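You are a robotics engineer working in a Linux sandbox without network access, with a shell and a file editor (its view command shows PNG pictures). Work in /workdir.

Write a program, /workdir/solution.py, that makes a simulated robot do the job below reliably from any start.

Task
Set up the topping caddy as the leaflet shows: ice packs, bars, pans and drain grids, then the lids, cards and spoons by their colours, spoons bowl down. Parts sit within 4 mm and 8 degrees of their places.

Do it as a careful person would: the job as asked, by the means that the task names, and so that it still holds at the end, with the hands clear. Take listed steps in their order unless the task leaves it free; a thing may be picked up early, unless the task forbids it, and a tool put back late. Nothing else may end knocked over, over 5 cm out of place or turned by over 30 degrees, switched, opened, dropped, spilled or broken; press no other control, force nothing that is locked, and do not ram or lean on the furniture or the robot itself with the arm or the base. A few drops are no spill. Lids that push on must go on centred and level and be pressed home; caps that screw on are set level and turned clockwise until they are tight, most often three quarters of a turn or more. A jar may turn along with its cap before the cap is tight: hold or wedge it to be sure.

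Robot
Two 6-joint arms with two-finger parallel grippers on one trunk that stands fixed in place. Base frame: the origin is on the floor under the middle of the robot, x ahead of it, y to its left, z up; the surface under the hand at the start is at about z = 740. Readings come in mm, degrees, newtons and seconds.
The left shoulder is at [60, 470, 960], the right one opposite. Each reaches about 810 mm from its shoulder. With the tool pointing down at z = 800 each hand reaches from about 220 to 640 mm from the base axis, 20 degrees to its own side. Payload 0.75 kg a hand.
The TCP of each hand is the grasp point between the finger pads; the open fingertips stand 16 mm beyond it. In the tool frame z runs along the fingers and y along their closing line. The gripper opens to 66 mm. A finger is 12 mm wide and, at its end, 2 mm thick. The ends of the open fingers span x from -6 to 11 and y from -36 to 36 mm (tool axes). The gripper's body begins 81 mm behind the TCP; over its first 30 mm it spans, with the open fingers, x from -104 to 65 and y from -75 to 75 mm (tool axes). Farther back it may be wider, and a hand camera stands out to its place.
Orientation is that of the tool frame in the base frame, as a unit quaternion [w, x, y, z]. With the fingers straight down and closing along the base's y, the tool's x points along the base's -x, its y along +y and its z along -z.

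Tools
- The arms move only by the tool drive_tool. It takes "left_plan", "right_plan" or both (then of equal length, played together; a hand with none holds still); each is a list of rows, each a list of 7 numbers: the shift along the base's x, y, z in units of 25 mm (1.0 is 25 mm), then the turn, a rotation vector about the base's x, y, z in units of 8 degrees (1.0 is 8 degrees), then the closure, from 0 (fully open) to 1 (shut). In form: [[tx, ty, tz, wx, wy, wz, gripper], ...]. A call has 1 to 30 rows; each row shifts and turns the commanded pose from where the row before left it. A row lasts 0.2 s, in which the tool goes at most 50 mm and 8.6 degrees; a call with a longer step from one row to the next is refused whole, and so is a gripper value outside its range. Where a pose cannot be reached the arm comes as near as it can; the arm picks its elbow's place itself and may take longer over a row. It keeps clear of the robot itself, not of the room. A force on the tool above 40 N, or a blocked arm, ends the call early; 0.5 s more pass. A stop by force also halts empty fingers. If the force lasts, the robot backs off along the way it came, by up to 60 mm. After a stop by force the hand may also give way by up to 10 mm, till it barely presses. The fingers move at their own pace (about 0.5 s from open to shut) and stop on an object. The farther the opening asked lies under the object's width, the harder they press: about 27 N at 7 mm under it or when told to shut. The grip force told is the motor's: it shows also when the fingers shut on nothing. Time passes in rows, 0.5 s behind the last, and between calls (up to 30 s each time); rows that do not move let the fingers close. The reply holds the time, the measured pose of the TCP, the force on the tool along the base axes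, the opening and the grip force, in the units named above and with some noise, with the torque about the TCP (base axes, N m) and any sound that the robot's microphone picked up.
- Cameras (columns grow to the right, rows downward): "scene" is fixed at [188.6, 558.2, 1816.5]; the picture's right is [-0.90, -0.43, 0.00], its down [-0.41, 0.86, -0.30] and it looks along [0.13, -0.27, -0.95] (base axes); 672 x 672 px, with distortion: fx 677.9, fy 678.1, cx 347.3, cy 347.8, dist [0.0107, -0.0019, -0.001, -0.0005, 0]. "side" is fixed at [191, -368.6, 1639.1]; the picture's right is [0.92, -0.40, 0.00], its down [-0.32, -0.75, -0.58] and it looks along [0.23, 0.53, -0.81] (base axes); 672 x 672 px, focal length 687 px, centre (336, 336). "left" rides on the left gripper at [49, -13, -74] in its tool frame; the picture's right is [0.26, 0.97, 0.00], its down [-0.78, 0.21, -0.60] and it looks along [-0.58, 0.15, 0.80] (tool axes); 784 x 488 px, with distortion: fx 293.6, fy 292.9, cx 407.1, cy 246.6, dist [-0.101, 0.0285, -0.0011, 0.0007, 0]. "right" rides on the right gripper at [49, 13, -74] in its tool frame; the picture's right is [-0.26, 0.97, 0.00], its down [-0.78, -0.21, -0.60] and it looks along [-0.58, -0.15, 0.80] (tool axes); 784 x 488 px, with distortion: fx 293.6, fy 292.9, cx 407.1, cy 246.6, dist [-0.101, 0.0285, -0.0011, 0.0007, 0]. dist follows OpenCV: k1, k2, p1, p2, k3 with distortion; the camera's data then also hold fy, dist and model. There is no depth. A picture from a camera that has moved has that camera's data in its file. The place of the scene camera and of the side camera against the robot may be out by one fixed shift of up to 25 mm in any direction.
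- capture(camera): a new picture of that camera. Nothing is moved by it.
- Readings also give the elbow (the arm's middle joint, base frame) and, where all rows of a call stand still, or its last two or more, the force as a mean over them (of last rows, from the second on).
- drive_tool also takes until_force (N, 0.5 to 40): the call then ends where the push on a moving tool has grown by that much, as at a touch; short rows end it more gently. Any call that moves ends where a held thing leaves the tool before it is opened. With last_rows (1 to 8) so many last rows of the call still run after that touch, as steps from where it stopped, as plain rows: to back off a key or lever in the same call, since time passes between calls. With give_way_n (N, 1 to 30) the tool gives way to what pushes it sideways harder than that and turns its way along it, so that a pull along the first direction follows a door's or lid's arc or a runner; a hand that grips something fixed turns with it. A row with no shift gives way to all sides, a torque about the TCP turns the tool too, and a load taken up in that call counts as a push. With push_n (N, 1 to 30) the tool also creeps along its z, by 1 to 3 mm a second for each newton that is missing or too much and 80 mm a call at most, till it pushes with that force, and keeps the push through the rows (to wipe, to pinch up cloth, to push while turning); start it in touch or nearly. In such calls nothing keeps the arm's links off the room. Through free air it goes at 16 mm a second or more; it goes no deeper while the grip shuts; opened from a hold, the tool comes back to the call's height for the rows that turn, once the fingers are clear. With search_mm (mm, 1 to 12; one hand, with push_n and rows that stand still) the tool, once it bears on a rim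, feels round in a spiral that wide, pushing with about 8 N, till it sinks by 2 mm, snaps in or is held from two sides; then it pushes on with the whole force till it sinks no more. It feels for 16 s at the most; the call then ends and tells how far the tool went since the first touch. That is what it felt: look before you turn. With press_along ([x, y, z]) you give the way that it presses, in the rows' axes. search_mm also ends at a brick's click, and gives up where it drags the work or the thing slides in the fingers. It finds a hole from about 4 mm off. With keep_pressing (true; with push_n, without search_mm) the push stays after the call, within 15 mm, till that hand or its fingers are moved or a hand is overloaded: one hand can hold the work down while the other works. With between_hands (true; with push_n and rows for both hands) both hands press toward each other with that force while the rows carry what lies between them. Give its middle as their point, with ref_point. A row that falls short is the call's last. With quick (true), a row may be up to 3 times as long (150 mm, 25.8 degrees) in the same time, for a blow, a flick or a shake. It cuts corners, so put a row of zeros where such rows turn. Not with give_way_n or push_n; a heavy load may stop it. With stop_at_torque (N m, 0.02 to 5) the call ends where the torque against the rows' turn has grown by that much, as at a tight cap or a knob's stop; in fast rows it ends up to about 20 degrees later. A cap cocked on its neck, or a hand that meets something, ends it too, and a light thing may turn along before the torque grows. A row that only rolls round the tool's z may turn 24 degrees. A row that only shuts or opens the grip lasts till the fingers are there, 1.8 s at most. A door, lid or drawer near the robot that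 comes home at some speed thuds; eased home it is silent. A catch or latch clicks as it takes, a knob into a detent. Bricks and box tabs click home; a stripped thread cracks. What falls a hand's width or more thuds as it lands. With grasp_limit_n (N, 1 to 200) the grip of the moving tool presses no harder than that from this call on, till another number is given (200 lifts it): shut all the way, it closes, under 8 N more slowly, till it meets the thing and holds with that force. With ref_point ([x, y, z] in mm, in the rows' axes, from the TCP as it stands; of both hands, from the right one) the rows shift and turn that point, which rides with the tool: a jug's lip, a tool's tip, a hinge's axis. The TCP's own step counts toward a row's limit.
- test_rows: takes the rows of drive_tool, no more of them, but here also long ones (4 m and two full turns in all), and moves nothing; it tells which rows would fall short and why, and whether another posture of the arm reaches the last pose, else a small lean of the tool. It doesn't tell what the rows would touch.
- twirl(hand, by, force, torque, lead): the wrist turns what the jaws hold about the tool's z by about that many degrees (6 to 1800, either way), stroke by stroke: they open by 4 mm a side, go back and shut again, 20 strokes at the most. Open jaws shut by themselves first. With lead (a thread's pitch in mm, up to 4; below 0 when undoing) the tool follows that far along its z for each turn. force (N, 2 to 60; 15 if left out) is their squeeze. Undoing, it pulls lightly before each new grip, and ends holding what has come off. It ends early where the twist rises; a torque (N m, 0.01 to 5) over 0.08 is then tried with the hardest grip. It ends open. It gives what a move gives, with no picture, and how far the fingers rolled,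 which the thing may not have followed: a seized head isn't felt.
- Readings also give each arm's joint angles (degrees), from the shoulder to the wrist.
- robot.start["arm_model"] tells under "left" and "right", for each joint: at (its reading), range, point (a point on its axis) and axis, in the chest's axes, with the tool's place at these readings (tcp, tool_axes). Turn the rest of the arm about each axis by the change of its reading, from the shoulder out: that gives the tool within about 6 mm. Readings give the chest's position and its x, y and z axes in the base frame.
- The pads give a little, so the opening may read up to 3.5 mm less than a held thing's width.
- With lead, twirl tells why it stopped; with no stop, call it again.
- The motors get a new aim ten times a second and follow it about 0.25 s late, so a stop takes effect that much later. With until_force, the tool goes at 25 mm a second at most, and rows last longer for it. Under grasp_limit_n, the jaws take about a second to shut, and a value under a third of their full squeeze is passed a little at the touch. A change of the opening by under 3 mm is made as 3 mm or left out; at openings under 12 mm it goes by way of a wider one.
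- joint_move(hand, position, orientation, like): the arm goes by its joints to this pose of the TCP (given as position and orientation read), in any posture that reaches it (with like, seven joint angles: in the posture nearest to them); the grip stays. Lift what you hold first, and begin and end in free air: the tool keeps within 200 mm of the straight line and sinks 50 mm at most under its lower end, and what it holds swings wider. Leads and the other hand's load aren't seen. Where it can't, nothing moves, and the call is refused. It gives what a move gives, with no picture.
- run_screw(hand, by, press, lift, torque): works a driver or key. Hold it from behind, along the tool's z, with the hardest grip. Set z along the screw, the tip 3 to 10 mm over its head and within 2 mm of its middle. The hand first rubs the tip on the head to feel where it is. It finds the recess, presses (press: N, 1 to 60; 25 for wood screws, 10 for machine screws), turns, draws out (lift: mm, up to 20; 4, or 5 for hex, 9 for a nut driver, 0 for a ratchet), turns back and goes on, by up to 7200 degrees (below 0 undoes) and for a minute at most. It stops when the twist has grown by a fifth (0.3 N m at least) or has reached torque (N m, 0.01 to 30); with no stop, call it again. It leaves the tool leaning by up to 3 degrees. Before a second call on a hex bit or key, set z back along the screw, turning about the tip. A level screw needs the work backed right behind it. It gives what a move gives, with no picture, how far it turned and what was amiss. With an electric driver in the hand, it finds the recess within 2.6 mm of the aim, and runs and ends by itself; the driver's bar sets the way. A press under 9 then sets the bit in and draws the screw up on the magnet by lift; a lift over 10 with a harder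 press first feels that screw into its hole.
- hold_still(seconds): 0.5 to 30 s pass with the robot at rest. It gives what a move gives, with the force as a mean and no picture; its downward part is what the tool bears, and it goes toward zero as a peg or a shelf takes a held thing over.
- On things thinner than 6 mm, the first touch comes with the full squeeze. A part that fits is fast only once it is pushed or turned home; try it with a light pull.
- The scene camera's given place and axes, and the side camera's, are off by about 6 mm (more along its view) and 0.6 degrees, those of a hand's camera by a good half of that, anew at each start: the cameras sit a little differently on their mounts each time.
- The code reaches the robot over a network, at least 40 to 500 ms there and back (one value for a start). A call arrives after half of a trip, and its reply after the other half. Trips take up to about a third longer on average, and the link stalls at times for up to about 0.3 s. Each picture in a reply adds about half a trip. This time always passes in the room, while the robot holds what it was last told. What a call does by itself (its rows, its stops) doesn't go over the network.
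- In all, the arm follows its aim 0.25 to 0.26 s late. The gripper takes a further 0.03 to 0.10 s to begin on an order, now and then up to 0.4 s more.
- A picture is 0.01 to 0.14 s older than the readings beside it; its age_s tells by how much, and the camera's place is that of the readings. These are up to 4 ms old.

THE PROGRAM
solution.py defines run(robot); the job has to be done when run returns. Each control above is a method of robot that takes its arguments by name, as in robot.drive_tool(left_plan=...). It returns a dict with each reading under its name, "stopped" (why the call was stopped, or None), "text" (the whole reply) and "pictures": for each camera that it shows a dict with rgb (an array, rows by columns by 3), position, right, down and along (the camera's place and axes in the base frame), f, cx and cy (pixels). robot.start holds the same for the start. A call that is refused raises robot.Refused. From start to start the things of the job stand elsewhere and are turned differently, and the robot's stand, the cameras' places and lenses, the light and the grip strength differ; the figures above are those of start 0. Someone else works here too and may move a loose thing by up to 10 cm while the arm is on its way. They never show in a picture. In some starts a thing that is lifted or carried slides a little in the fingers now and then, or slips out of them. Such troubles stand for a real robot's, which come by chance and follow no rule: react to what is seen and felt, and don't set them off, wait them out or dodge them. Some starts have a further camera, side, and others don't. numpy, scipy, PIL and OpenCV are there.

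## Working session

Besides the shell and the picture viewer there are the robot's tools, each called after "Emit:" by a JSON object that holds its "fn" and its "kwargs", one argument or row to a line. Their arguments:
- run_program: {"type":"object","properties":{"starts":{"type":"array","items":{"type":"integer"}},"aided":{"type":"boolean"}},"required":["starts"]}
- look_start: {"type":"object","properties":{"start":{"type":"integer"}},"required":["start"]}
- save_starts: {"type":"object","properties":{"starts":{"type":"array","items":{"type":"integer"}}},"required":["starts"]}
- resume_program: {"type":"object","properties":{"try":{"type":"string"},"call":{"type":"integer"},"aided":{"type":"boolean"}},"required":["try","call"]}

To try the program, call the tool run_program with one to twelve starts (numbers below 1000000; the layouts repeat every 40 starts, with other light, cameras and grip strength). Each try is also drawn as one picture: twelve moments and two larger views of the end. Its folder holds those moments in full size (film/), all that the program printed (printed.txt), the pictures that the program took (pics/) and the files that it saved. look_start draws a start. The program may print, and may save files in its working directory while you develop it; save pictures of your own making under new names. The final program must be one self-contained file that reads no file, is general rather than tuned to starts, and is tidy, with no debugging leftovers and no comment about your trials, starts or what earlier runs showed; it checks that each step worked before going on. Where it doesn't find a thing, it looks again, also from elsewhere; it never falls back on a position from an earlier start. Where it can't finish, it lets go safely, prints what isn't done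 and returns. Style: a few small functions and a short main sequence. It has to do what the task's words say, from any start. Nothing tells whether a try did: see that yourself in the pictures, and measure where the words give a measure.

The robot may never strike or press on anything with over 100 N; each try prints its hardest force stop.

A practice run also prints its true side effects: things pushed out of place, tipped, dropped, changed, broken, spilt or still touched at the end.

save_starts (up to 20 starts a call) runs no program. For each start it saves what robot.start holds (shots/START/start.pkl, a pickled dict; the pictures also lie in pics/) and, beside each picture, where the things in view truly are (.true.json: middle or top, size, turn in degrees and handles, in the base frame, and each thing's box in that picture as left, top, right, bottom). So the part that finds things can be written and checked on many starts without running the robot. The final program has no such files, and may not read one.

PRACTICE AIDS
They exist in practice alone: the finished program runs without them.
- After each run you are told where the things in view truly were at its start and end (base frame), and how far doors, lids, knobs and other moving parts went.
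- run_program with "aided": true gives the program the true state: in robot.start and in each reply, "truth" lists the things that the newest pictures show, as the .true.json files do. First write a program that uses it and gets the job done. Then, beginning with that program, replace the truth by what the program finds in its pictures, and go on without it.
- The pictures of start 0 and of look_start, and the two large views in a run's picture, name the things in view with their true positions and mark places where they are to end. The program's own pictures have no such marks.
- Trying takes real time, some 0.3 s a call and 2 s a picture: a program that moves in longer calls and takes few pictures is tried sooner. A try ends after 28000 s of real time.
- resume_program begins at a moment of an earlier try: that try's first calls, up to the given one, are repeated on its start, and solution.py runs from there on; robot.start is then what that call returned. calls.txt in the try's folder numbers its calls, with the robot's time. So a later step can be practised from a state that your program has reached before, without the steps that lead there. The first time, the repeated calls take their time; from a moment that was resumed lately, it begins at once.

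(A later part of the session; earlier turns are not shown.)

```bash
cd /workdir; cat src/d_arm.py src/e_table.py
```

```text
# ---------------------------------------------------------------- the arms

UPPER_ARM, FOREARM, HAND, SHOULDER_BEND = 305.94, 300.0, 200.0, 11.31
LOWEST, HIGHEST = np.array([-100, -60, 22, -150, 14, -172]), np.array([100, 69, 150, 150, 122, 172])
FULL_GAP, SHUT = 66.0, 0.8
DOWN = turned(y=180)


class Trouble(Exception):
    """A step did not go as it should."""


class DeadEnd(Exception):
    """The job cannot be finished."""


def reading_pose(reply, side):
    w, *axis = reply[side + "_orientation"]
    angle = np.degrees(2 * np.arctan2(np.linalg.norm(axis), w))
    return pose(reply[side + "_position"], angle * unit(np.array(axis)))


def strain(joints):
    """How awkward postures are: endless beyond the joints' limits."""
    spare = np.minimum(joints - LOWEST, HIGHEST - joints)
    cost = 3 * np.exp(-spare / (5, 2, 5, 20, 8, 6)).sum(-1) + (joints[..., 5] / 200) ** 2
    return np.where((spare > 0).all(-1), cost, np.inf)


def backed(tool, distance):
    return tool @ pose((0, 0, -distance))


def step_between(start, end):
    """The shift and the turn from one pose to another, in base axes."""
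    return np.r_[end[:3, 3] - start[:3, 3], to_twist(end @ invert(start))[3:]]


def stepped(start, step):
    return pose(start[:3, 3] + step[:3], rotation(step[3:]) @ start[:3, :3])


def limited(step, shift, turn):
    return step / max(1, np.linalg.norm(step[:3]) / shift, np.linalg.norm(step[3:]) / turn)


@dataclass(eq=False)
class Load(Thing):
    """A thing in the fingers, placed in tool axes."""
    thing: Thing = None
    taken: np.ndarray = None    # how it was taken, or where it has slid to
    width: float = 0.0
    catches: int = 0            # how often it has caught on the way into its slot


class Arm:
    """One arm with its gripper and camera. Joints are as read; poses are the true ones."""

    def __init__(self, robot, side):
        self.robot, self.side = robot, side
        model, chest = robot.start["arm_model"][side], np.round(robot.start["chest position"])
        self.shoulder = chest + model["point"][1]
        self.error = np.zeros(6)        # true joint angles less the readings
        self.flange = pose()            # where the fingers truly sit on the wrist
        self.lens = robot.start["pictures"][side]
        self.nominal_mount = invert(pose(chest + model["tcp"], squared_up(model["tool_axes"]))) @ camera_pose(self.lens)
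        self.mount = self.nominal_mount
        self.push = np.zeros(6)         # which way each joint was last driven
        self.opening = FULL_GAP
        self.load = None
        self.read(robot.start)
        self.aim = self.command(self.joints)    # where the robot's command is believed to stand

    def read(self, reply):
        self.joints = self.inverse(reading_pose(reply, self.side))
        self.gap, self.force = reply[self.side + "_finger_gap"], np.array(reply[self.side + "_contact_force"])

    def forward(self, joints):
        heading = rotation((0, 0, joints[0]))
        upper = heading @ rotation((0, joints[1] + SHOULDER_BEND, 0))
        fore = heading @ rotation((0, joints[1] + joints[2], 0))
        tool = fore @ rotation((0, 0, joints[3])) @ rotation((0, joints[4], 0)) @ rotation((0, 0, joints[5]))
        return pose(self.shoulder + UPPER_ARM * upper[:, 2] + FOREARM * fore[:, 2] + HAND * tool[:, 2], tool)

    def inverse(self, places):
        x, y, z = np.moveaxis(places[..., :3, 3] - HAND * places[..., :3, 2] - self.shoulder, -1, 0)
        span = np.sqrt(x * x + y * y + z * z)
        heading, slope = np.arctan2(y, x), np.arctan2(np.hypot(x, y), z)
        upper, fore = (np.arccos(np.clip((a * a + span * span - b * b) / (2 * a * span), -1, 1))
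                       for a, b in ((UPPER_ARM, FOREARM), (FOREARM, UPPER_ARM)))
        side = np.stack([-np.sin(heading), np.cos(heading), 0 * heading], -1)
        along = np.sin(slope + fore)[..., None] * np.cross(side, UP) + np.cos(slope + fore)[..., None] * UP
        rest = np.stack([np.cross(side, along), side, along], -2) @ places[..., :3, :3]
        angles = [heading, slope - upper, upper + fore, np.arctan2(rest[..., 1, 2], rest[..., 0, 2]),
                  np.arccos(np.clip(rest[..., 2, 2], -1, 1)), np.arctan2(rest[..., 2, 1], -rest[..., 2, 0])]
        return np.degrees(np.stack(angles, -1)) + (0, -SHOULDER_BEND, SHOULDER_BEND, 0, 0, 0)

    def tool(self, joints=None):
        return self.forward((self.joints if joints is None else joints) + self.error) @ self.flange

    def joints_for(self, tools):
        return self.inverse(tools @ invert(self.flange)) - self.error

    def nearest_joints(self, tool):
        """Joints for a pose; one that is too far away is drawn in toward the shoulder."""
        inward = unit((self.shoulder - tool[:3, 3]) * (1, 1, 0))
        joints = self.joints_for(np.array([pose(inward * step) @ tool for step in np.arange(0, 120, 0.5)]))
        within = (joints[:, 2] > LOWEST[2] - 1) & (joints[:, 1] < HIGHEST[1] + 0.5)
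        return np.clip(joints[np.argmax(within)], LOWEST - 1, HIGHEST + 1)

    def bearing(self, point):
        return np.degrees(np.arctan2(point[1] - self.shoulder[1], point[0] - self.shoulder[0]))

    def over(self, heading, radius, height, lean=0.0):
        """A pose that points down, placed by its bearing and distance from the shoulder."""
        return pose((*self.shoulder[:2], TABLE + height), (0, 0, heading)) @ pose((radius, 0, 0), (0, 180 - lean, 0))

    def view(self, data):
        fingers = [carry(invert(self.mount), finger)
                   for piece in FINGER_PIECES for finger in both_fingers(piece, self.gap)]
        return View(data, self.tool() @ self.mount, fingers, self.joints)

    def sees(self, tool, points):
        """Which of some points are in the camera's picture beyond the fingertips, with the tool at a pose."""
        x, y, z = carry(invert(tool @ self.mount), points).T
        return (abs(x) < 1.2 * z) & (y > -0.8 * z) & (y < 0.1 * z)

    def look(self):
        data = self.robot.capture(camera=self.side)["pictures"][self.side]
        self.joints = self.inverse(camera_pose(data) @ invert(self.nominal_mount))
        return self.view(data)

    def command(self, joints):
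        """The pose to ask for, so that weight and friction leave the joints at some angles."""
        upper, fore = np.sin(np.radians([joints[1] + SHOULDER_BEND, joints[1] + joints[2]]))
        weight = np.array([0, -0.9 * upper - 0.5 * fore, -0.55 * fore, 0, 0, 0])
        friction = np.array([0.12, 0.5 + 0.47 * upper, 0.37, 0.12, 0.12, 0.12])
        return self.forward(joints + weight + self.push * friction)

    def learn(self):
        """Corrects where the command is believed to stand, by where the arm has come to rest."""
        step = step_between(self.aim, self.command(self.joints))
        step[3:] *= np.linalg.norm(step[3:]) > 0.7
        self.aim = stepped(self.aim, limited(step / 2, 5, 1))

    def row_to(self, aim, opening):
        step = limited(step_between(self.aim, aim), 49, 8.4)
        self.aim, self.opening = stepped(self.aim, step), opening
        return [*map(float, step / (25, 25, 25, 8, 8, 8)), float(1 - opening / FULL_GAP)]

    def drive(self, aims, openings):
        """Sends the command through some poses, one row each."""
        steps = list(zip(aims, openings))
        for first in range(0, len(steps), 30):
            rows = [self.row_to(*step) for step in steps[first:first + 30]]
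            reply = self.robot.drive_tool(**{self.side + "_plan": rows})
            self.read(reply)
            asked = self.aim
            if reply["stopped"] or "out of reach" in reply["text"]:
                self.push *= not reply["stopped"]
                self.aim = self.command(self.joints)
            if self.load and (self.gap < SHUT or "left the tool" in reply["text"]):
                raise Trouble(f"the {self.lose()} slipped out of the {self.side} hand")
            if reply["stopped"] or np.linalg.norm((self.aim - asked)[:3, 3]) > 12:
                raise Trouble(f"the {self.side} arm did not get through: {reply['stopped'] or 'out of reach'}")

    def lose(self):
        """Gives up the load for lost below the hand."""
        thing, middle = self.load.thing, carry(self.tool() @ self.load.place, self.load.shape.bounds.mean(0))
        thing.near, self.load = np.r_[middle[:2], TRAY_FLOOR], None
        return thing

    def grip(self, opening):
        self.drive([self.aim] * 3, [opening] * 3)

    def paced(self, path, speed):
        """Joint angles along a path, some mm apart and closer at both ends."""
        path = np.vstack([self.joints, path])
        tools = [self.forward(joints) for joints in path]
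        steps = np.array([offset(a, b) for a, b in zip(tools, tools[1:])]).reshape(-1, 2, 3)
        run = np.r_[0, np.cumsum((np.linalg.norm(steps, axis=2) / (speed, 7.5)).max(1) + 1e-6)]
        pace = np.r_[0.3, 0.7, np.ones(int(run[-1])), 0.7, 0.3]
        return np.stack([np.interp(np.cumsum(pace) / pace.sum() * run[-1], run, column) for column in path.T], 1)

    def play(self, rows, first=None, then=None):
        """Moves through joint angles, one row each, with the fingers set first or afterwards."""
        aims, last = [self.aim] * (2 if first else 0), self.joints
        for joints in rows:
            moved = abs(joints - last) > 0.1
            self.push, last = np.where(moved, np.sign(joints - last), self.push), np.where(moved, joints, last)
            aims.append(self.command(joints))
        self.drive(aims + aims[-1:] * 3, [first or self.opening] * (len(aims) + 1) + [then or first or self.opening] * 2)

    def follow(self, path, speed=35, **fingers):
        """Moves along joint angles through free air. Held up near their end, it backs off."""
        rows = self.paced(path, speed)
        self.play(rows, **fingers)
        if np.linalg.norm(offset(self.tool(), self.tool(path[-1]))[:3]) > 18:
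            self.play(rows[:-6:-1])
            self.aim = self.command(self.joints)
            raise Trouble(f"the {self.side} arm is held up")
        self.learn()

    def line_to(self, tool, start=None):
        """Joints along the straight way to a pose."""
        start = self.tool() if start is None else start
        way = offset(start, tool)
        shares = np.linspace(0, 1, 2 + int(np.linalg.norm(way[:3]) / 8))[1:]
        return np.array([self.nearest_joints(start @ from_twist(share * way)) for share in shares])

    def slide(self, tool, speed=18, **fingers):
        self.follow(self.line_to(tool), speed, **fingers)

    def creep(self, tool, speed=7):
        """Moves slowly and straight, where the hand may touch something."""
        self.play(self.paced(self.line_to(tool), speed))

    def miss(self, tool, point):
        """The way from a point that rides on the tool to where a pose puts it."""
        return carry(tool, point) - carry(self.tool(), point)

    def go_on(self, tool, step, point, gain=0.4, wiggle=0.0):
        """Steps on from about a pose, making up for part of the miss at a point.

        The wrist may wiggle the fingers in circles of some mm on the way: it has the least friction.
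        """
        before, onward = self.command(self.joints), self.nearest_joints(pose(step) @ tool) - self.joints
        self.push = np.where(abs(onward) > 0.35, np.sign(onward), self.push)
        wrist = backed(stepped(self.aim, step_between(before, self.command(self.joints))), HAND)
        step, aims = step + gain * self.miss(tool, point), []
        for share in np.linspace(0, 1, 29 if wiggle else 2 + int(np.linalg.norm(step) / 5))[1:]:
            sway = np.degrees(wiggle / HAND) * np.sin(np.pi * share ** 1.4) ** 0.6 * np.exp(22j * share)
            sunk = pose(step * share ** (0.55 if wiggle else 1))
            aims.append(backed(sunk @ wrist @ turned(sway.real, sway.imag), -HAND))
        self.drive(aims + aims[-1:] * 2, [self.opening] * (len(aims) + 2))

    def push_on(self, tool, step, point, slack, wiggle=0.0):
        """Steps on, and again while only friction holds it back; gives how far short it stays."""
        self.go_on(tool, step, point, wiggle=wiggle)
        tool, way = pose(step) @ tool, unit(step)
        for firm in (6, 5):
            if self.miss(tool, point) @ way > slack and self.force @ -way < firm:
                self.go_on(tool, 0.01 * way, point, 0.7)
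        return self.miss(tool, point) @ way

    def settle(self, tool, point, way, **fingers):
        """Runs up to a pose. Each joint comes in as it will go on, so its friction stays the same."""
        goal = self.nearest_joints(tool)
        onward = goal - self.nearest_joints(pose(-12 * way) @ tool)
        onward = np.copysign(np.maximum(abs(onward), (0.5, 0.9, 0.9, 0, 0, 0)), onward)
        run_up = (backed(self.tool(goal - onward), HAND) - backed(self.tool(goal), HAND))[:3, 3]
        far, near, nearer = (pose(share * run_up) @ tool for share in (1.4, 0.7, 0.3))
        rows = self.paced(self.line_to(far), 18)
        self.play(np.vstack([rows, np.linspace(rows[-1], self.nearest_joints(near), 4)]), **fingers)
        self.go_on(near, -0.4 * run_up, point, 0.85)
        self.go_on(nearer, -0.3 * run_up, point, 0.5)


# ---------------------------------------------------------------- calibration

LIKELY_ERRORS = np.array([1.5, 0.6, 0.6, 4, 2, 4, 0.8, 0.8, 0.8, 0.3, 0.3, 0.3])


def find_mount(arm):
    """Finds where the hand's camera sits from how it sees the fingers."""
    view = View(arm.look().data, arm.nominal_mount)
    found = fit(Thing(fingers_shape(arm.gap)), [view], pose(), (3, 3, 3, 0.4, 0.4, 0.4), frame=view.place)
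    if found.support > 0.55:
        arm.mount = invert(found.place) @ arm.nominal_mount
    return found.support > 0.55


class Sighting:
    """Where a camera saw a thing that stands level at a known height."""

    def __init__(self, arm, view, thing, height, found):
        self.arm, self.joints, self.thing, self.height = arm, view.joints, thing, height
        self.in_tool = arm.mount @ invert(view.place) @ found.place
        spread = 3 * np.linalg.inv(found.certainty + 1e-3 * np.eye(6)) + np.diag([0.2, 0.2, 0.3, 0.05, 0.05, 0.04]) ** 2
        self.weight = np.linalg.cholesky(np.linalg.inv(spread)).T

    def misfit(self):
        return self.weight @ offset(self.arm.tool(self.joints) @ self.in_tool, self.thing.place)


def solve_errors(arms, sightings):
    """Sets the arms' joint errors and the things' places so that the sightings agree; tells whether they do."""
    heights = {sighting.thing: sighting.height for sighting in sightings}

    def misfit(values):
        for arm, own in zip(arms, values[:24].reshape(2, 12) * LIKELY_ERRORS):
            arm.error, arm.flange = own[:6], from_twist(own[6:])
        for (thing, height), (x, y, yaw) in zip(heights.items(), values[24:].reshape(-1, 3)):
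            thing.place = pose((x, y, height), (0, 0, yaw))
        return np.concatenate([values[:24], *(sighting.misfit() for sighting in sightings)])

    values = np.concatenate([*(np.r_[arm.error, to_twist(arm.flange)] / LIKELY_ERRORS for arm in arms),
                             *([*thing.place[:2, 3], yaw_of(thing.place)] for thing in heights)])
    for caution in (0, 0.2, 0.4, 0.4):
        now = misfit(values)
        gains = np.stack([misfit(values + 0.01 * step) - now for step in np.eye(len(values))], 1) / 0.01
        trust = 1 / np.sqrt(1 + (caution * now) ** 2)
        values -= np.linalg.lstsq(gains * trust[:, None], now * trust, rcond=None)[0]
    return abs(misfit(values)).max() < 7


# ---------------------------------------------------------------- what stands on the table

MAP_CORNER, MAP_SIZE = np.array([0, -800]), (1700, 1000)
STAND_FRONT, STAND_TOP = 195, 835    # the robot's own stand
PAD = pose((2.6, 0, 11))    # the middle of the pads, in tool axes


def outline_points(vertices, step):
    """Points along all the lines between some vertices."""
    lines = [line(a, b, step)[:, :3] for a, b in itertools.combinations(vertices, 2)]
    return np.vstack([vertices, *lines])


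FINGER_POINTS = np.vstack([outline_points(FINGER_PIECES[0], 12), *FINGER_PIECES[1:]])
BODY_POINTS = np.array([(x, y, -81) for x in np.linspace(-104, 65, 9) for y in np.linspace(-75, 75, 9)
                        if abs(x) < 45 or abs(y) < 40]
                       + [(x, y, z) for x in (35, 65) for y in (-30, 0, 30) for z in (-66, -111)]
                       + [(-104, y, -150) for y in (-40, 0, 40)]
                       + [(x, y, -HAND) for x in (-30, 30) for y in (-30, 30)])


def hand_points(gap, load=None):
    """Points on a gripper and on what it holds, in tool axes."""
    points = [*both_fingers(FINGER_POINTS, gap), BODY_POINTS]
    if load:
        points.append(carry(load.place, outline_points(corners(load.shape.bounds), 15)))
    return np.vstack(points)


def heights_at(relief, points):
    cells = np.clip(np.rint(points[..., :2] - MAP_CORNER), 0, (MAP_SIZE[1] - 1, MAP_SIZE[0] - 1)).astype(int)
    return relief[cells[..., 1], cells[..., 0]]


def clearance(relief, tools, points):
    """How far above the relief points stay that ride on a tool, or on each of many."""
    points = points @ np.swapaxes(tools[..., :3, :3], -1, -2) + tools[..., None, :3, 3]
    return (points[..., 2] - heights_at(relief, points)).min(-1)


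def levelled(place, height):
    return pose((*place[:2, 3], height), (0, 0, yaw_of(place)))


def overlap(a, b):
    """The share of the smaller thing's footprint that lies on the other's."""
    def footprint(thing):
        return cv2.convexHull(carry(thing.place, corners(thing.shape.bounds))[:, :2].astype(np.float32))
    a, b = footprint(a), footprint(b)
    return cv2.intersectConvexConvex(a, b)[0] / min(cv2.contourArea(a), cv2.contourArea(b))


class Table:
    """The things whose places are known."""

    def __init__(self):
        self.caddy = Thing(CADDY)
        self.things = [self.caddy]
        self.draws = []    # the steps by which the hands have moved the caddy

    def placed(self, *but):
        return [thing for thing in self.things if thing.place is not None and thing not in but]

    def of_kind(self, shape, colour=None):
        return [thing for thing in self.things if thing.shape is shape and thing.colour == colour]

    def contents(self):
        """What is in the caddy, or on it."""
        def is_inside(thing):
            middle = carry(invert(self.caddy.place) @ thing.place, thing.shape.bounds.mean(0))
            return (abs(middle - CADDY.bounds.mean(0))[:2] < (122, 101)).all()
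        return [thing for thing in self.placed(self.caddy) if is_inside(thing)]

    def move_caddy(self, place):
        """Takes a new pose for the caddy and all that is in it."""
        change = place @ invert(self.caddy.place)
        for thing in self.contents():
            thing.place = change @ thing.place
        self.caddy.place = place

    def extent(self):
        """The part of the table that the trays and the caddy span: rows x and y."""
        points = np.vstack([carry(thing.place, corners(thing.shape.bounds))
                            for thing in self.placed() if thing.shape in (TRAY, CADDY)])
        return np.array([points.min(0), points.max(0)]).T[:2]

    def relief(self, margin=0, *but):
        """The height of the highest thing within a margin of each square mm."""
        relief = np.full(MAP_SIZE, TABLE, np.float32)
        places = [(thing, thing.lost_at if thing.place is None else thing.place) for thing in self.things if thing not in but]
        blocks = [carry(place, corners(block)) for thing, place in places if place is not None for block in thing.shape.blocks]
        for block in sorted(blocks, key=lambda block: block[:, 2].max()):
            hull = cv2.convexHull(np.rint(16 * (block[:, :2] - MAP_CORNER)).astype(np.int32))
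            cv2.fillConvexPoly(relief, hull, float(block[:, 2].max()), shift=4)
        if self.of_kind(TRAY):    # the leaflet leans back behind the middle of the table
            x, y = (corner + np.arange(size) for corner, size in zip(MAP_CORNER, MAP_SIZE[::-1]))
            foot = max(carry(thing.place, corners(thing.shape.bounds))[:, 0].max() for thing in self.placed()) + 25
            foot += 150 * (abs(y - self.extent()[1].mean()) > 290)
            np.maximum(relief, TABLE + 2.5 * (np.float32(x) - np.float32(foot)[:, None]), out=relief)
        else:
            np.maximum(relief, TABLE + 90, out=relief)
        relief[:, :STAND_FRONT - MAP_CORNER[0]] = STAND_TOP
        return cv2.dilate(relief, np.ones((2 * margin + 1,) * 2, np.uint8)) if margin else relief


def route(table, arm, goal):
    """Joints that lead up, across and down to a posture, clear of all that is known. A load is kept low."""
    relief = np.maximum(table.relief(15), TABLE + (30 if arm.load else 40))
    points, ends = hand_points(max(arm.gap, arm.opening), arm.load), (arm.tool(), arm.tool(goal))
    levels = min(tool[2, 3] for tool in ends) + np.arange(0, 300, 15)
    up, down = (np.array([arm.nearest_joints(raised(tool, max(level - tool[2, 3], 0))) for level in levels]) for tool in ends)
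    columns = np.linspace(up, down, 3 + int(abs(up - down)[:8].max() / 3))
    clear = np.array([clearance(relief, np.array([arm.tool(joints) for joints in column]), points) > 20 for column in columns])
    lowest, index = np.where(clear.any(1), clear.argmax(1), len(levels) - 1), np.arange(len(columns))
    chosen = (lowest - bool(arm.load) * abs(index[:, None] - index)).max(1)
    return np.vstack([up[:chosen[0]], columns[index, chosen], down[:chosen[-1]][::-1], goal])


def travel(table, arm, goal, **options):
    arm.follow(route(table, arm, goal), **options)


def park(table, arm):
    goal = arm.joints_for(arm.over(np.sign(arm.shoulder[1]) * 10, 280, 240))
    if abs(goal - arm.joints).max() > 8:
        travel(table, arm, goal)


ATTITUDES = np.array([turned(roll, -lean) @ turned(z=spin) @ DOWN for lean in range(-30, 61, 10)
                      for roll in range(-45, 46, 15) for spin in range(-180, 180, 20)])


def viewpoints(table, arm, target, distance, like):
    """Postures that look at a point, each from another side, and their costs.

    The cheapest come first: those at about a distance, with the tool turned like a given pose.
    """
    sight = arm.mount[:3, :3] @ unit(np.array([0, -0.35, 1]))
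    extra = np.repeat([0, 30, 60, 100, 150, 220], len(ATTITUDES))
    tools = np.tile(turned(z=arm.bearing(target)) @ ATTITUDES, (6, 1, 1))
    aimed = arm.mount[:3, 3] + (distance + extra)[:, None] * sight
    tools[:, :3, 3] = target - np.einsum("nij,nj->ni", tools[:, :3, :3], aimed)
    joints = arm.joints_for(tools)
    turn = np.degrees(np.arccos(np.clip((tools[:, :3, :3] * like[:3, :3]).sum((1, 2)) / 2 - 0.5, -1, 1)))
    costs = strain(joints) + extra / 40 + turn / 40
    order = np.argsort(costs)[:min(np.isfinite(costs).sum(), 1500)]
    order = order[clearance(table.relief(15), tools[order], hand_points(FULL_GAP, arm.load)[::2]) > 22]
    if not len(order):
        raise Trouble(f"the {arm.side} hand cannot look at {target.round()}")
    sides = np.rint((tools[order, :3, :3] @ sight)[:, :2] / 0.25)
    order = order[np.sort(np.unique(sides, axis=0, return_index=True)[1])]
    return joints[order], costs[order]


def look_from(table, arm, joints):
    travel(table, arm, joints, first=None if arm.load else FULL_GAP)
    return arm.look()


def look_toward(table, arm, target, distance, lean, roll, spin):
    """Takes a picture of a point, with the tool turned about as asked."""
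    like = turned(z=arm.bearing(target)) @ turned(roll, -lean) @ turned(z=spin) @ DOWN
    return look_from(table, arm, viewpoints(table, arm, target, distance, like)[0][0])
```

```bash
cd /workdir; cat src/f_plan.py
```

```text
# ---------------------------------------------------------------- grasps and places

@dataclass(eq=False)
class Grasp:
    held: np.ndarray            # the tool in the thing's axes once the jaws have squared it up
    width: float
    cost: float = 0.0
    tools: np.ndarray = None    # the tool, more or less askew, as the fingers shut
    skews: np.ndarray = None    # what each of these costs

    @property
    def opening(self):
        return min(self.width + 11, FULL_GAP)


def grasps(pinches, width, shifts=(0,), most_lean=40, rolls=(0,), twists=(0,), cost=0, blind=0):
    """Ways to pinch a thing. A pinch has z along the fingers and y along their closing line.

    Shifts go toward the camera's side, so that it sees the thing's end; the first is the best.
    Blind is the cost of a lean that hides the thing behind the fingers.
    """
    skews = list(itertools.product(rolls, twists))
    turns = np.array([turned(z=twist) @ turned(x=roll) for roll, twist in skews])
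    found, costs = [], (np.array(skews) ** 2).sum(1) / 50
    for pinch, flip, shift, lean in itertools.product(pinches, (0, 180), shifts, range(-most_lean, most_lean + 1, 5)):
        middle, tip = pinch @ turned(z=flip) @ pose((shift, 0, 0)), turned(y=lean) @ invert(PAD)
        price = cost + (lean / 25) ** 2 + abs(shift - shifts[0]) / 15 + blind * (lean > 5)
        found.append(Grasp(middle @ tip, width, price, middle @ turns @ tip, costs))
    return found


def across_x(*point, swing=0):
    return pose(point, (0, 0, 90)) @ DOWN @ turned(y=swing)


def across_y(*point, swing=0):
    return pose(point) @ DOWN @ turned(y=swing)


SOME, BOTH = (0, -6, 6, -12, 12), (-1, 1)
SPOON_END, CARD_FACES = pose((0, 46, 5), (90, 0, 0)), [across_x(0, 0, 20, swing=s * 90) for s in BOTH]
GRASPS = {    # those with a cost are for things that have fallen over
    ICE: grasps([across_x(0, 0, 12)], 50, (6, -12, 22, -30, 34), 45, SOME, (0, -10, 10, -20, 20))
    + grasps([pose((s * 15, 0, 10), (0, s * 90, 0)) @ across_x(0, 0, 0) for s in BOTH], 20, cost=3),
    BAR: grasps([across_x(0, 0, 8.5)], 12, (18, 5, 30, 42, 54), 40, SOME),
    PAN: grasps([across_y(0, s * 56.15, 47.3) for s in BOTH], 2.7, (0,), 45, SOME)
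    + grasps([across_x(s * 33.65, 0, 47.3) for s in BOTH], 2.7, (0, -25, 25), 55, cost=2)
    + grasps([across_x(0, 0, 14, swing=180)], 59, cost=3),
    GRID: grasps([across_y(0, 0, 19)], 5, (0,), 50, SOME, (0, -10, 10))
    + grasps([across_x(0, 0, 4.5, swing=swing) for swing in (0, 180)], 49, (0, -25, 25), cost=3),
    LID: grasps([across_x(0, 0, 21)], 12, (11, 0, -11), 50, SOME)
    + grasps([across_y(0, 0, 21)], 40, most_lean=50, cost=3)
    + grasps([across_x(0, 0, 1.5, swing=180)], 62, (0, -25, 25), 15, cost=3),
    CARD: grasps([across_y(0, 0, 30)], 3, (0, -15, 15), 55, (*SOME, -18, 18))
    + grasps([across_y(0, 0, 6, swing=180), *(across_y(s * 19, 0, 9, swing=s * 90) for s in BOTH)], 3, most_lean=55, cost=3)
    + grasps([face @ pose((0, 0, -2.8)) for face in CARD_FACES], 50, (-8, 8), 60, cost=3)
    + grasps([face @ pose((0, 0, -4.4)) for face in CARD_FACES], 50, (-8, 8), 60, cost=5)
    + grasps([face @ pose((0, 0, -3.4), (0, 0, 90)) for face in CARD_FACES], 40, (-12, 12), 60, cost=5),
    SPOON: grasps([across_x(0, -5, 6.5), across_x(0, -5, 3, swing=180)], 12, (0, -15, 15), 35, SOME)
    + grasps([SPOON_END], 5, most_lean=65, cost=0.2, blind=1)
    + grasps([SPOON_END @ turned(z=90)], 12, most_lean=65, blind=1)}
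CADDY_GRASPS = grasps([across_x(lane, 79, 65) for lane in LANES.values()], 35, most_lean=0, rolls=SOME)


@dataclass(eq=False)
class Goal:
    """Where a thing is let go of. It gets there down a way of some depth."""
    place: np.ndarray
    depth: float = 5.0
    way: np.ndarray = field(default_factory=UP.copy)
    cost: float = 0.0
    press: float = 1.5    # how far beyond it the hand aims


HOVER = 22    # how far above the way in a load is looked at
CARD_LEANS = {(0, 0): 0, (6, 0): 0, (12, 0): 8, (17, 0): 10, (0, 4): 2, (6, 4): 2}    # and how far up it then stays


def spoon_seat(foot, lean):
    """A spoon in its sheath, with its foot some way out from the middle and leaning outward."""
    return pose((0, 74.1 + foot, 12), (-lean, 0, 0)) @ pose((0, 0, 62.5), (90, 0, 0)) @ pose((0, 0, -4.5))


@dataclass(eq=False)
class Slot:
    """A place in the caddy, and the thing that has been chosen for it."""
    shape: Shape
    lane: float
    seat: np.ndarray
    depth: float
    colour: str = None
    pan: "Slot" = None      # the slot of the pan that it goes in or on
    thing: Thing = None
    checked: bool = False   # whether it has been looked at since it was filled,
    done: bool = False      # and found well

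    def place(self, table):
        return table.caddy.place @ pose((self.lane, 0, 0)) @ self.seat

    def error(self, table):
        """How far the middle of the thing is from its place, and how it is turned."""
        middle, place = pose(self.shape.bounds.mean(0)), self.place(table)
        return min((offset(place @ middle, self.thing.place @ turned(z=turn) @ middle) for turn in self.shape.turns),
                   key=lambda error: abs(error[5]))

    def goals(self, table):
        """The ways in. A lid or a grid comes in where its pan is, and a card may go in leaning.

        A spoon stays upright if the back of its bowl bears on the sheath.
        """
        place = self.place(table)
        x, y, *_, yaw = self.pan.error(table) if self.pan else (0, -3.6 * (self.shape is SPOON), 0)
        way = table.caddy.place[:3, :3] @ unit(np.array([x, y, self.depth]))
        if self.shape is SPOON:
            return [Goal(place @ invert(self.seat) @ spoon_seat(-y, -1.5), self.depth, way, press=4)]
        if self.shape is not CARD:
            return [Goal(place @ turned(z=turn + yaw), self.depth, way) for turn in self.shape.turns]
        leans = {(a * x, b * y): high for (x, y), high in CARD_LEANS.items() for a in BOTH for b in BOTH}
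        places = [(place @ turned(z=turn) @ pose((0, 0, 8 + high / 2), (x, y, 0)) @ pose((0, 0, high / 2 - 8)), x, y, high)
                  for turn in self.shape.turns for (x, y), high in leans.items()]
        return [Goal(place, self.depth - high, place[:3, 2] if x else UP, abs(x) / 4 + abs(y)) for place, x, y, high in places]


def all_slots():
    """The places that the leaflet shows, in the order of its steps."""
    pans = [Slot(PAN, lane, pose((0, 0, 34)), 36) for lane in LANES.values()]
    return [*(Slot(ICE, lane, pose((0, 0, 12)), 58, "blue") for lane in (-50, 50)),
            *(Slot(BAR, lane, pose((0, 0, 58)), 12) for lane in (-38, 38)),
            *pans,
            *(Slot(GRID, pan.lane, pose((0, 0, 37)), 36, None, pan) for pan in pans),
            *(Slot(LID, pan.lane, pose((0, 0, 76)), 8, colour, pan) for colour, pan in zip(LANES, pans)),
            *(Slot(CARD, lane, pose((0, -96.1, 12)), 14, colour) for colour, lane in LANES.items()),
            *(Slot(SPOON, lane, spoon_seat(1, 0), 58, colour) for colour, lane in LANES.items())]


def resting_places(table, thing):
    """Poses where a thing would lie level and firm, clear of all that stands higher."""
    relief, half = table.relief(0, thing), thing.shape.bounds[1, :2]
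    highest, firm = cv2.dilate(relief, np.ones((9, 9), np.uint8)), cv2.erode(relief, np.ones((4, 4), np.uint8))
    floor, area = level_grid(np.c_[-half, half + 1], 0, 3).reshape(-1, 3), table.extent()
    angles = np.radians(np.arange(0, 360, 45))
    sides, places = (floor[:, :2] / half) @ [np.cos(angles), np.sin(angles)] > 0.45, []
    for yaw, middles in itertools.product(range(0, 180, 15), level_grid(area - ((0, 60), (0, 0)), 0, 10)):
        points = middles[:, None] + carry(turned(z=yaw), floor)
        top = heights_at(highest, points).max(1)
        rests = ((heights_at(firm, points) > top[:, None] - 1.2) @ sides).all(1) & (points[..., 0] > area[0, 0]).all(1)
        places += [pose((x, y, z), (0, 0, yaw + turn)) for (x, y, _), z in zip(middles[rests], top[rests])
                   for turn in (0, 180) if z < TABLE + 90]
    return np.array(places).reshape(-1, 4, 4)


# ---------------------------------------------------------------- planning

@dataclass(eq=False)
class Offer:
    """An arm with a grasp, what it costs so far, and where it is to be used."""
    cost: float
    arm: Arm = None
    grasp: Grasp = None
    tool: np.ndarray = None     # the tool in the thing's axes as the fingers shut
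    goal: Goal = None
    step: str = "seat"          # what is done at the goal
    taker: "Offer" = None


def cheapest(offers):
    return min(offers, key=lambda offer: offer.cost, default=Offer(np.inf))


def possible(offers):
    return sorted((offer for offer in offers if np.isfinite(offer.cost)), key=lambda offer: offer.cost)


def tool_costs(relief, arm, tools, opening, lift):
    """What tool poses cost an arm that must also rise by lift and back away from them."""
    costs = strain(arm.joints_for(np.array([tools, raised(tools, lift), backed(tools, 55)]))).max(0)
    reached = np.isfinite(costs)
    if reached.any():
        shut = both_fingers(FINGER_POINTS, max(opening - 11, 0))
        room = clearance(relief, tools[reached], np.vstack([hand_points(opening), *shut]))
        costs[reached] += np.where(room < -1.5, np.inf, 2.5 * np.exp(-np.maximum(room, -2) / 2.5))
    return costs


def ways_to_take(table, arms, thing):
    """The grasps that reach a thing. After setbacks, others than the best get their turn."""
    relief, offers = table.relief(0, thing), []
    for arm, grasp in itertools.product(arms, GRASPS.get(thing.shape, CADDY_GRASPS)):
        costs = tool_costs(relief, arm, thing.place @ grasp.tools, grasp.opening, 20) + grasp.skews
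        whim = RANDOM.uniform(0, thing.setbacks)
        offers.append(Offer(costs.min() + grasp.cost + whim, arm, grasp, grasp.tools[costs.argmin()]))
    return possible(offers)


def grips(arms, shape):
    """All the ways to hold a kind of thing."""
    return possible(Offer(grasp.cost, arm, grasp, grasp.held) for arm in arms for grasp in GRASPS[shape])


def ways_to_seat(table, slot, offers):
    goals, relief, seated = slot.goals(table), table.relief(0, slot.thing), []
    places, prices = np.array([goal.place for goal in goals]), [goal.cost for goal in goals]
    rim = carry(table.caddy.place, CADDY.marks[::4, :3])
    for offer in offers:
        tools = places @ offer.grasp.held
        costs = tool_costs(relief, offer.arm, tools, offer.grasp.opening, slot.depth + 10) + prices
        costs += 25 * (slot.shape is CARD and offer.grasp.width > 10)    # held by its edges, it seldom goes in
        for reached in np.flatnonzero(np.isfinite(costs)):
            costs[reached] += 2.5 * np.exp(-offer.arm.sees(raised(tools[reached], slot.depth + HOVER), rim).mean() / 0.08)
        seated.append(replace(offer, cost=offer.cost + costs.min(), goal=goals[costs.argmin()]))
    return possible(seated)


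def relay(table, thing, givers, takers):
    """The best way to put a thing down where a hand that can seat it may take it."""
    if thing.shape in (CARD, SPOON) or not takers:
        return Offer(np.inf)
    places, relief = resting_places(table, thing), table.relief(0, thing)
    near = [np.min([np.linalg.norm(places[:, :2, 3] - offer.arm.shoulder[:2], axis=1) for offer in offers], 0)
            for offers in (givers, takers)]
    places = places[np.maximum(*near) < 720]
    places = places[RANDOM.permutation(len(places))[:500]]
    if not len(places):
        return Offer(np.inf)
    give, take = (np.array([offer.cost + tool_costs(relief, offer.arm, places @ offer.grasp.held, offer.grasp.opening, 20)
                            for offer in offers[:150]]) for offers in (givers, takers))
    costs = 3 + give.min(0) + take.min(0) + 3 * (places[:, 2, 3] > TRAY_FLOOR + 2)
    costs += np.maximum(410 - places[:, 0, 3], 0) / 30    # away from the table's edge
    best = costs.argmin()
    return replace(givers[give[:, best].argmin()], cost=costs[best], goal=Goal(places[best]), step="put down")


def hands_apart(first, second):
    """How near two grippers come to each other on one thing."""
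    a, b = (carry(grasp.held, hand_points(grasp.opening)) for grasp in (first, second))
    return cdist(a, b).min()


@functools.cache
def held_out(arm):
    """Tool poses between the two arms that are easy for one of them, and their costs."""
    turns = np.array([turned(z=yaw) @ turned(y=-lean) @ turned(z=spin) @ DOWN
                      for yaw in range(0, 360, 20) for lean in range(10, 111, 20) for spin in range(0, 360, 20)])
    tools = np.vstack([pose((x, y, TABLE + z)) @ turns for x in (390, 440, 490) for y in (-130, -40, 50) for z in (100, 150, 210)])
    costs = strain(arm.joints_for(np.array([tools, backed(tools, 70)]))).max(0) + (tools[:, 2, 3] - TABLE) / 100
    return tools[costs < 4], costs[costs < 4]


def apart(giver, taker):
    """How far to its own side each hand waits before they meet."""
    return 70 * unit(giver.shoulder - taker.shoulder)


def meeting(relief, thing, giver, taker):
    """Where one hand can best hold out a thing for the other."""
    tools, costs = held_out(giver.arm)
    places = tools @ invert(giver.grasp.held)
    tools = places @ taker.grasp.held
    costs = costs + strain(taker.arm.joints_for(np.array([tools, backed(tools, 70)]))).max(0)
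    costs += RANDOM.uniform(0, thing.setbacks, len(costs))
    order = np.argsort(costs)[:300]
    costs, places = costs[order], places[order]
    for offer, other in ((giver, taker), (taker, giver)):
        hand = carry(offer.grasp.held, np.vstack([hand_points(FULL_GAP)[::3], BODY_POINTS[::3] - 70 * UP]))
        points = np.vstack([outline_points(corners(thing.shape.bounds), 25), hand])
        room = clearance(relief, np.array([places, pose(apart(offer.arm, other.arm)) @ places]), points).min(0)
        costs[room < 22] = np.inf
    return replace(giver, cost=costs.min(), goal=Goal(places[costs.argmin()]), step="hand over", taker=taker)


def passing(table, thing, givers, takers):
    """The best way to pass a thing from one hand to the other in the air."""
    relief, offers = table.relief(15, thing), []
    pairs = [(giver, taker) for giver in givers[:40] for taker in takers[:150] if giver.arm is not taker.arm]
    for giver, taker in sorted(pairs, key=lambda pair: pair[0].cost + pair[1].cost)[:1500]:
        cost, room = 4 + giver.cost + taker.cost, hands_apart(giver.grasp, taker.grasp)
        if len(offers) == 80 or cost + 2.5 > cheapest(offers).cost:
            break
        if room > 12:
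            offers.append(meeting(relief, thing, giver, taker))
            offers[-1].cost += cost + 40 / room
    return cheapest(offers)


def plan(table, arms, slot, givers):
    """The best next step toward its slot for a thing that a hand holds, or may take."""
    best = cheapest(ways_to_seat(table, slot, givers))
    if best.cost > 6 and givers:
        takers = ways_to_seat(table, slot, grips(arms, slot.shape))
        best = cheapest([best, relay(table, slot.thing, givers, takers), passing(table, slot.thing, givers, takers)])
        if best.cost > 24:    # it may go to the other hand and come back
            between = [replace(grip, cost=grip.cost + 8) for grip in grips(arms, slot.shape) if any(
                grip.arm is not taker.arm and hands_apart(grip.grasp, taker.grasp) > 13 for taker in takers[:4])]
            best = cheapest([best, passing(table, slot.thing, givers, between)])
    return best
```

```bash
cd /workdir; cat src/g_find.py
```

```text
# ---------------------------------------------------------------- finding things

BETWEEN_TRAYS = ((330, 680), (-100, 400))
CADDY_VIEWS = {    # distance, lean, roll and spin
    "left": [(300, 15, 0, 0), (220, 0, 15, -60), (200, -10, -15, -130), (210, 30, -15, 60), (220, 30, 15, 130)],
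    "right": [(330, 20, 0, 0), (300, 35, 15, 50), (300, 20, -15, -50), (300, 45, 0, -120)]}
TRAYS_FROM_CADDY = {"left": (0, 305, 0), "right": (0, -310, 0)}    # roughly
LANDMARKS = {"left": {LID: 3, PAN: 3}, "right": {ICE: 2, GRID: 3}}
SMALL_PARTS = {"left": {CARD: 3}, "right": {SPOON: 3, BAR: 2}}
SEEN, SURE = 0.57, 0.7    # shares of a thing's edges that the pictures show
GROUNDS = {BAR: (TRAY_FLOOR + 6, TABLE), SPOON: (TRAY_FLOOR + 4,)}


def around(point, reach):
    return np.array(point[:2])[:, None] + (-reach, reach)


def best_fit(fits):
    return max(fits, key=lambda found: found.support, default=Fit(None))


def carried(arm):
    return [Thing(arm.load.shape, place=arm.tool() @ arm.load.place)] if arm.load else []


def spot_caddy(table, arm, view, reach=70):
    """Finds the caddy in a view that may be some degrees off."""
    def hiding(place):
        return carried(arm) + [replace(thing, place=place @ invert(caddy.place) @ thing.place) for thing in table.contents()]

    caddy = table.caddy
    area = BETWEEN_TRAYS if caddy.place is None else around(caddy.place[:3, 3], reach)
    guesses = [guess @ turned(z=turn) for _, guess in search(caddy, [view], area, TABLE, 3) for turn in (0, 180)]
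    return best_fit(fit(caddy, [view], guess, (6, 6, 12, 4, 4, 4), hiding(guess)) for guess in guesses)


def circle_caddy(table, arms, arm, sightings):
    """Adds an arm's sightings of the caddy in several postures; tells whether there are enough."""
    ways, count = CADDY_VIEWS[arm.side], 0
    for way in ways * 2:
        middle = np.mean(BETWEEN_TRAYS, 1) if table.caddy.place is None else table.caddy.place[:2, 3]
        view = look_toward(table, arm, np.r_[middle, TABLE + 35], *way)
        found = spot_caddy(table, arm, view)
        if found.support > 0.72:
            sightings.append(Sighting(arm, view, table.caddy, TABLE, found))
            table.caddy.place, count = found.place, count + 1
            solve_errors(arms, sightings)
        if count == len(ways):
            break
    park(table, arm)
    return count >= len(ways) - 1


def calibrate(table, arms):
    """Learns the caddy's place and the arms' joint errors; anew if the caddy is moved meanwhile."""
    for _ in range(3):
        sightings, table.caddy.place = [], None
        for arm in arms:
            arm.error, arm.flange = np.zeros(6), pose()
        if all([circle_caddy(table, arms, arm, sightings) for arm in arms]) and solve_errors(arms, sightings):
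            break
    if any(sum(sighting.arm is arm for sighting in sightings) < 2 for arm in arms):
        raise Trouble("the caddy is not to be found")
    return sightings


def best_views(views, thing, count=3):
    """The views that show the most of a thing, and from nearest by."""
    points = carry(thing.place, corners(thing.shape.bounds))

    def worth(view):
        return (view.shows(view.pixels(points)).mean() + 0.1) / np.linalg.norm(view.place[:3, 3] - points.mean(0))
    return sorted(views, key=worth)[-count:]


def is_free(table, thing):
    """Whether no other part is known to be where a thing is thought to be."""
    def heights(thing):
        return np.sort(carry(thing.place, corners(thing.shape.bounds))[:, 2])[[0, -1]]

    def shares_room(other):
        top = TABLE + 9 if other.shape is CADDY else heights(other)[1]
        return min(high, top) > max(low, heights(other)[0]) + 2 and overlap(thing, other) > 0.3

    low, high = heights(thing)
    return not any(shares_room(other) for other in table.placed() if other.shape in (*GRASPS, CADDY))


def find(table, things, views, area):
    """Searches an area for like things, and places as many of them as it is sure of."""
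    shape, colour, found = things[0].shape, things[0].colour, []
    spread = (3, 4, 6, 8, 4, 3) if shape is BAR else (3, 3, 3, 3, 3, 3)
    for ground in GROUNDS.get(shape, [TRAY_FLOOR]):
        guesses = [Thing(shape, colour, guess) for _, guess in search(things[0], views, area, ground, 30)]
        guesses = [thing for thing in guesses if is_free(table, thing)][:len(things) + (6 if shape is BAR else 3)]
        found += [fit(thing, best_views(views, thing), thing.place, spread, table.placed()) for thing in guesses]
    waiting = list(things)
    for result in sorted(found, key=lambda result: -result.evidence):
        if waiting and result.support > 0.55 and is_free(table, Thing(shape, colour, result.place)):
            waiting.pop().place = result.place


def find_stock(table, stock, views, area):
    """Adds the parts of some kinds to the table, found or not."""
    added = []
    for shape, count in stock.items():
        colours = {ICE: ["blue"], LID: LANES, CARD: LANES, SPOON: LANES}.get(shape, [None])
        for colour in colours:
            things = [Thing(shape, colour, near=np.r_[area.mean(1), TRAY_FLOOR]) for _ in range(count // len(colours))]
            table.things += things
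            find(table, things, views, area)
            added += things
    return [thing for thing in added if thing.place is not None]


def find_tray(table, views, area):
    tray = Thing(TRAY)
    for _, guess in search(tray, views, area, TABLE, 1):
        tray.place = levelled(fit(tray, views, guess, (3, 3, 1, 0.3, 0.3, 2), table.placed()).place, TABLE)
        table.things.append(tray)


def add_fittings(table):
    """Adds the holders that the cards stand in and the rails that the spoons lie on."""
    trays = table.of_kind(TRAY)
    for thing in table.placed():
        if thing.shape is CARD:
            table.things.append(Thing(HOLDER, place=levelled(thing.place, TRAY_FLOOR)))
    spoons = [thing.place[:3, 3] for thing in table.placed() if thing.shape is SPOON]
    if spoons and trays:
        places = [tray.place @ turned(z=turn) for tray in trays for turn in (0, 180)]
        place = min(places, key=lambda place: np.linalg.norm(carry(place, (75, 87, 0)) - np.median(spoons, 0)))
        table.things.append(Thing(RAILS, place=place))


def look_over(table, arm, middle, size=1.0):
    """Takes pictures of a part of the table, at most as large as a tray."""
    spots = ((-115, -1), (0, -1), (100, -1), (100, 1), (0, 1), (-115, 1))
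    return [look_toward(table, arm, middle + size * np.array([x, 60 * side, 0]), 225, 5, -12 * side, (20 if x else -20) * side)
            for x, side in spots]


def look_over_tray(table, arm):
    """Takes pictures of an arm's tray, again if it is not where it was expected; gives them and its area."""
    middle = table.caddy.place[:3, 3] + TRAYS_FROM_CADDY[arm.side]
    views = look_over(table, arm, middle)
    for _, place in search(Thing(TRAY), views, around(middle, 150), TABLE, 1):
        if np.linalg.norm(place[:3, 3] - middle) > 65:
            views = look_over(table, arm, place[:3, 3])
        middle = place[:3, 3]
    park(table, arm)
    return views, around(middle, 190)


def take_stock(table, arms, arm, sightings):
    """Finds an arm's tray and parts. The large parts also tell more about the joint errors."""
    views, area = look_over_tray(table, arm)
    for thing in find_stock(table, LANDMARKS[arm.side], views, area):
        for view in best_views(views, thing):
            found = fit(thing, [view], thing.place, (3, 3, 3, 1, 1, 1), table.placed(thing))
            if found.support > 0.65:
                sightings.append(Sighting(arm, view, thing, TRAY_FLOOR, found))
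    solve_errors(arms, sightings)
    views = [view.seen_from(arm.tool(view.joints) @ arm.mount) for view in views]
    find_tray(table, views, around(area.mean(1), 40))
    find_stock(table, SMALL_PARTS[arm.side], views, area)


def survey(table, arms):
    """Finds the caddy, the trays and all the parts."""
    sightings = calibrate(table, arms)
    for arm in arms:
        take_stock(table, arms, arm, sightings)
    add_fittings(table)


# ---------------------------------------------------------------- looking closely

def middle_of(thing):
    return thing.place @ pose(thing.shape.bounds.mean(0))


def doubt(table, thing, views):
    """How unsure of a thing's pose some views would leave us."""
    gains = np.vstack([edge_gains(view, *visible_edges(thing.shape, thing.place, view, table.placed(thing)),
                                  middle_of(thing), thing) for view in views])
    variances = np.diag(np.linalg.inv(gains.T @ gains / 10 + np.diag([0.05] * 6 + [BLOOM ** -2])))
    return variances[:3].sum() + 0.3 * variances[3:6].sum()


def best_viewpoint(table, arm, thing, other_eyes):
    """The posture whose view of a thing adds most to the views from other camera poses."""
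    blank, like = arm.view(arm.lens), other_eyes[-1] @ invert(arm.mount) if other_eyes else arm.tool()

    def price(joints, cost):
        views = [blank.seen_from(eye) for eye in (*other_eyes, arm.tool(joints) @ arm.mount)]
        repeats = sum(np.linalg.norm((eye - views[-1].place)[:3, 3]) < 40 for eye in other_eyes)
        return np.log(doubt(table, thing, views)) + 0.15 * cost + repeats

    options = list(zip(*viewpoints(table, arm, middle_of(thing)[:3, 3], 170, like)))[:40]
    return min(options, key=lambda option: price(*option))[0]


def look_again(table, arm, thing, views):
    return look_from(table, arm, best_viewpoint(table, arm, thing, [view.place for view in views]))


def refit(table, thing, views):
    """Fits a thing about its place, and moves it by much only if the views clearly say so."""
    frame, spreads = middle_of(thing), ((2, 2, 1.2, 1.5, 1.5, 2.5), (6, 6, 7, 11, 11, 8), (2, 14, 2, 2, 2, 2.5))
    if thing.shape is SPOON and thing.place[2, 1] > 0.9:    # it stands in a sheath, and tilts about its bowl
        frame, spreads = thing.place @ pose((0, -45, 4.5)), ((1, 0.6, 1.5, 3, 6, 3), *[(1, 0.6, 1.5, 6, 8, 10)] * 2)
    near, *others = (fit(thing, views, thing.place, spread, table.placed(thing), frame) for spread in spreads)
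    far = best_fit(others)
    return far if far.support > near.support + 0.08 and (far.support > 0.65 or near.support < SEEN) else near


def measure(table, arm, thing, views):
    """Places a thing by some views, with more views while in doubt. What is not seen is lost."""
    found = refit(table, thing, views)
    for _ in range(2):
        if found.support < SURE:
            views = [*views, look_again(table, arm, thing, views)]
            found = refit(table, thing, views)
    if found.support <= SEEN:
        thing.near, thing.lost_at, thing.place = middle_of(thing)[:3, 3], thing.place, None
        raise Trouble(f"the {thing} is not where it was")
    thing.place = found.place


def sight_caddy(table, arm, view):
    """Corrects the caddy's place to where a view has it. Tells whether it may be there."""
    others = table.placed(table.caddy) + carried(arm)
    found = fit(table.caddy, [view], levelled(table.caddy.place, TABLE), (2.5, 2.5, 1, 0.3, 0.3, 1), others)
    if found.support > 0.5 and found.count > 40:
        table.move_caddy(found.place)
    return found.support > 0.5 or found.count <= 40


def seek_caddy(table, arm):
    """Looks for the caddy from farther away."""
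    for way in CADDY_VIEWS[arm.side]:
        view = look_toward(table, arm, carry(table.caddy.place, (0, 0, 35)), 320, *way[1:])
        found = spot_caddy(table, arm, view, 130)
        if found.support > 0.55:
            return levelled(found.place, TABLE)
    raise Trouble("the caddy is not to be found")


def make_sure_of_caddy(table, arm):
    place = seek_caddy(table, arm)
    if abs(offset(place, table.caddy.place)).max() > 5:
        table.move_caddy(place)
        raise Trouble("the caddy has been moved")


def inspect(table, arm, thing):
    """Measures how a thing sits in the caddy: from where the camera is, and from another side."""
    views = []
    for _ in range(2):
        view, before = look_again(table, arm, thing, views) if views else arm.look(), table.caddy.place
        if not sight_caddy(table, arm, view) and views:
            make_sure_of_caddy(table, arm)
        views = [old.seen_from(table.caddy.place @ invert(before) @ old.place) for old in views] + [view]
    measure(table, arm, thing, views)
    return views


def nearest_arm(arms, point):
    return min(arms, key=lambda arm: np.linalg.norm(arm.shoulder - point))


def clear_way(table, arms, working):
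    for arm in arms:
        if arm is not working:
            park(table, arm)


# ---------------------------------------------------------------- seeking what has fallen or been moved

WORD = level_grid(((-20, 21), (25, 33)), 0, 1)[..., (0, 2, 1)]    # where a card is lettered


def unexplained(table, view, lost):
    """The same picture, less the edges of other things that could be taken for a lost one."""
    for thing in table.placed(lost):
        if lost.colour in (None, thing.colour) and thing.shape is not HOLDER:
            view = view.without(*visible_edges(thing.shape, thing.place, view, table.placed(thing, lost))[1:])
    return view


def gap_below(table, thing, place):
    """How far a thing would be from resting on another; less than zero where it reaches into one."""
    points = carry(place, np.vstack([outline_points(corners(block), 8) for block in thing.shape.blocks]))
    gaps = [points[:, 2].min() - TABLE]
    for other in table.placed(thing):
        local = carry(invert(other.place), points)
        gaps += [np.maximum(low - local, local - high).max(1).min() for low, high in other.shape.blocks]
    return min(gaps)


def likeliest(table, thing, views, places, spread):
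    """Fits a lost thing about some places. The best fits come first, and each only once."""
    def merit(found):
        unrest = max(abs(gap_below(table, thing, found.place) - 1) - 4, 0)
        return np.sqrt(found.count) * (found.support - 0.45 - 0.02 * unrest + 0.02 * found.place[2, 2])

    middle, fits = pose(thing.shape.bounds.mean(0)), []
    for found in sorted((fit(thing, views, place, spread, table.placed(thing), place @ middle) for place in places), key=merit)[::-1]:
        points = carry(found.place, corners(thing.shape.bounds))
        if all(cdist(points, carry(better.place, corners(thing.shape.bounds))).min(1).max() > 3
               or better.place[2, 2] * found.place[2, 2] < 0 and len(thing.shape.rolls) == 1 for better in fits):
            fits.append(found)
    return fits


def right_way_up(shape, place, views):
    """Of the poses with the same outline, the upright one, or the one that fits a card's word."""
    def merit(place):
        if shape is CARD and abs(place[2, 2]) < 0.8:
            return sum(sample(view.rgb, view.pixels(carry(place, WORD))).std((0, 1)).sum() for view in views)
        return place[2, 2]

    middle = pose(shape.bounds.mean(0))
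    return max((place @ middle @ turned(y=roll) @ invert(middle) for roll in shape.rolls), key=merit)


def seek_about(table, arm, thing, spot, size):
    """Searches about a spot for a thing that may lie anyhow, and checks from close by what it finds."""
    bounds = table.extent() + ((-20, 10), (-150, 150))
    spot = np.clip(spot[:2], *bounds.T)
    area = np.clip(around(spot, 100 + 80 * size), bounds[:, :1], bounds[:, 1:])
    highest = min(heights_at(table.relief(), level_grid(area, 0, 4)).max(), TABLE + 90)
    views = [unexplained(table, view, thing) for view in look_over(table, arm, np.r_[spot, highest - 15], size)]
    guesses = [*search_anyhow(thing, views, area, highest), *([] if thing.lost_at is None else [thing.lost_at])]
    fits = likeliest(table, thing, views, guesses, (4, 4, 4, 7, 7, 5))[:12]
    for _ in range(2):
        fits = likeliest(table, thing, views, [found.place for found in fits], (3, 8, 3, 4, 6, 3))
        if fits[0].support < 0.5 or fits[0].count < 60:
            break
        thing.place, close = fits[0].place, []
        for _ in range(2):
            close.append(unexplained(table, look_again(table, arm, thing, close), thing))
        found = likeliest(table, thing, close, [found.place for found in fits], (3, 5, 3, 4, 6, 3))[0]
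        thing.place = None
        if found.support > SEEN and found.count > 60 and abs(gap_below(table, thing, found.place)) < 9:
            return right_way_up(thing.shape, found.place, close)
        views = views + close


def seek(table, arms, thing):
    """Looks for a lost thing: about where it was, and then over both trays and the caddy."""
    spots = sorted((other.place[:3, 3] for other in (*table.of_kind(TRAY), table.caddy)),
                   key=lambda spot: np.linalg.norm(spot - thing.near))
    for arm in arms:
        if arm.tool()[2, 3] < TABLE + 190:
            arm.slide(raised(arm.tool(), TABLE + 200 - arm.tool()[2, 3]))
    for spot, size in [(thing.near, 0.4), (thing.near, 1), *((spot, 1) for spot in spots)]:
        arm = nearest_arm(arms, spot)
        clear_way(table, arms, arm)
        thing.place = seek_about(table, arm, thing, spot, size)
        if thing.place is not None:
            thing.lost_at = None
            return
    raise DeadEnd(f"the {thing} is not to be found")
```

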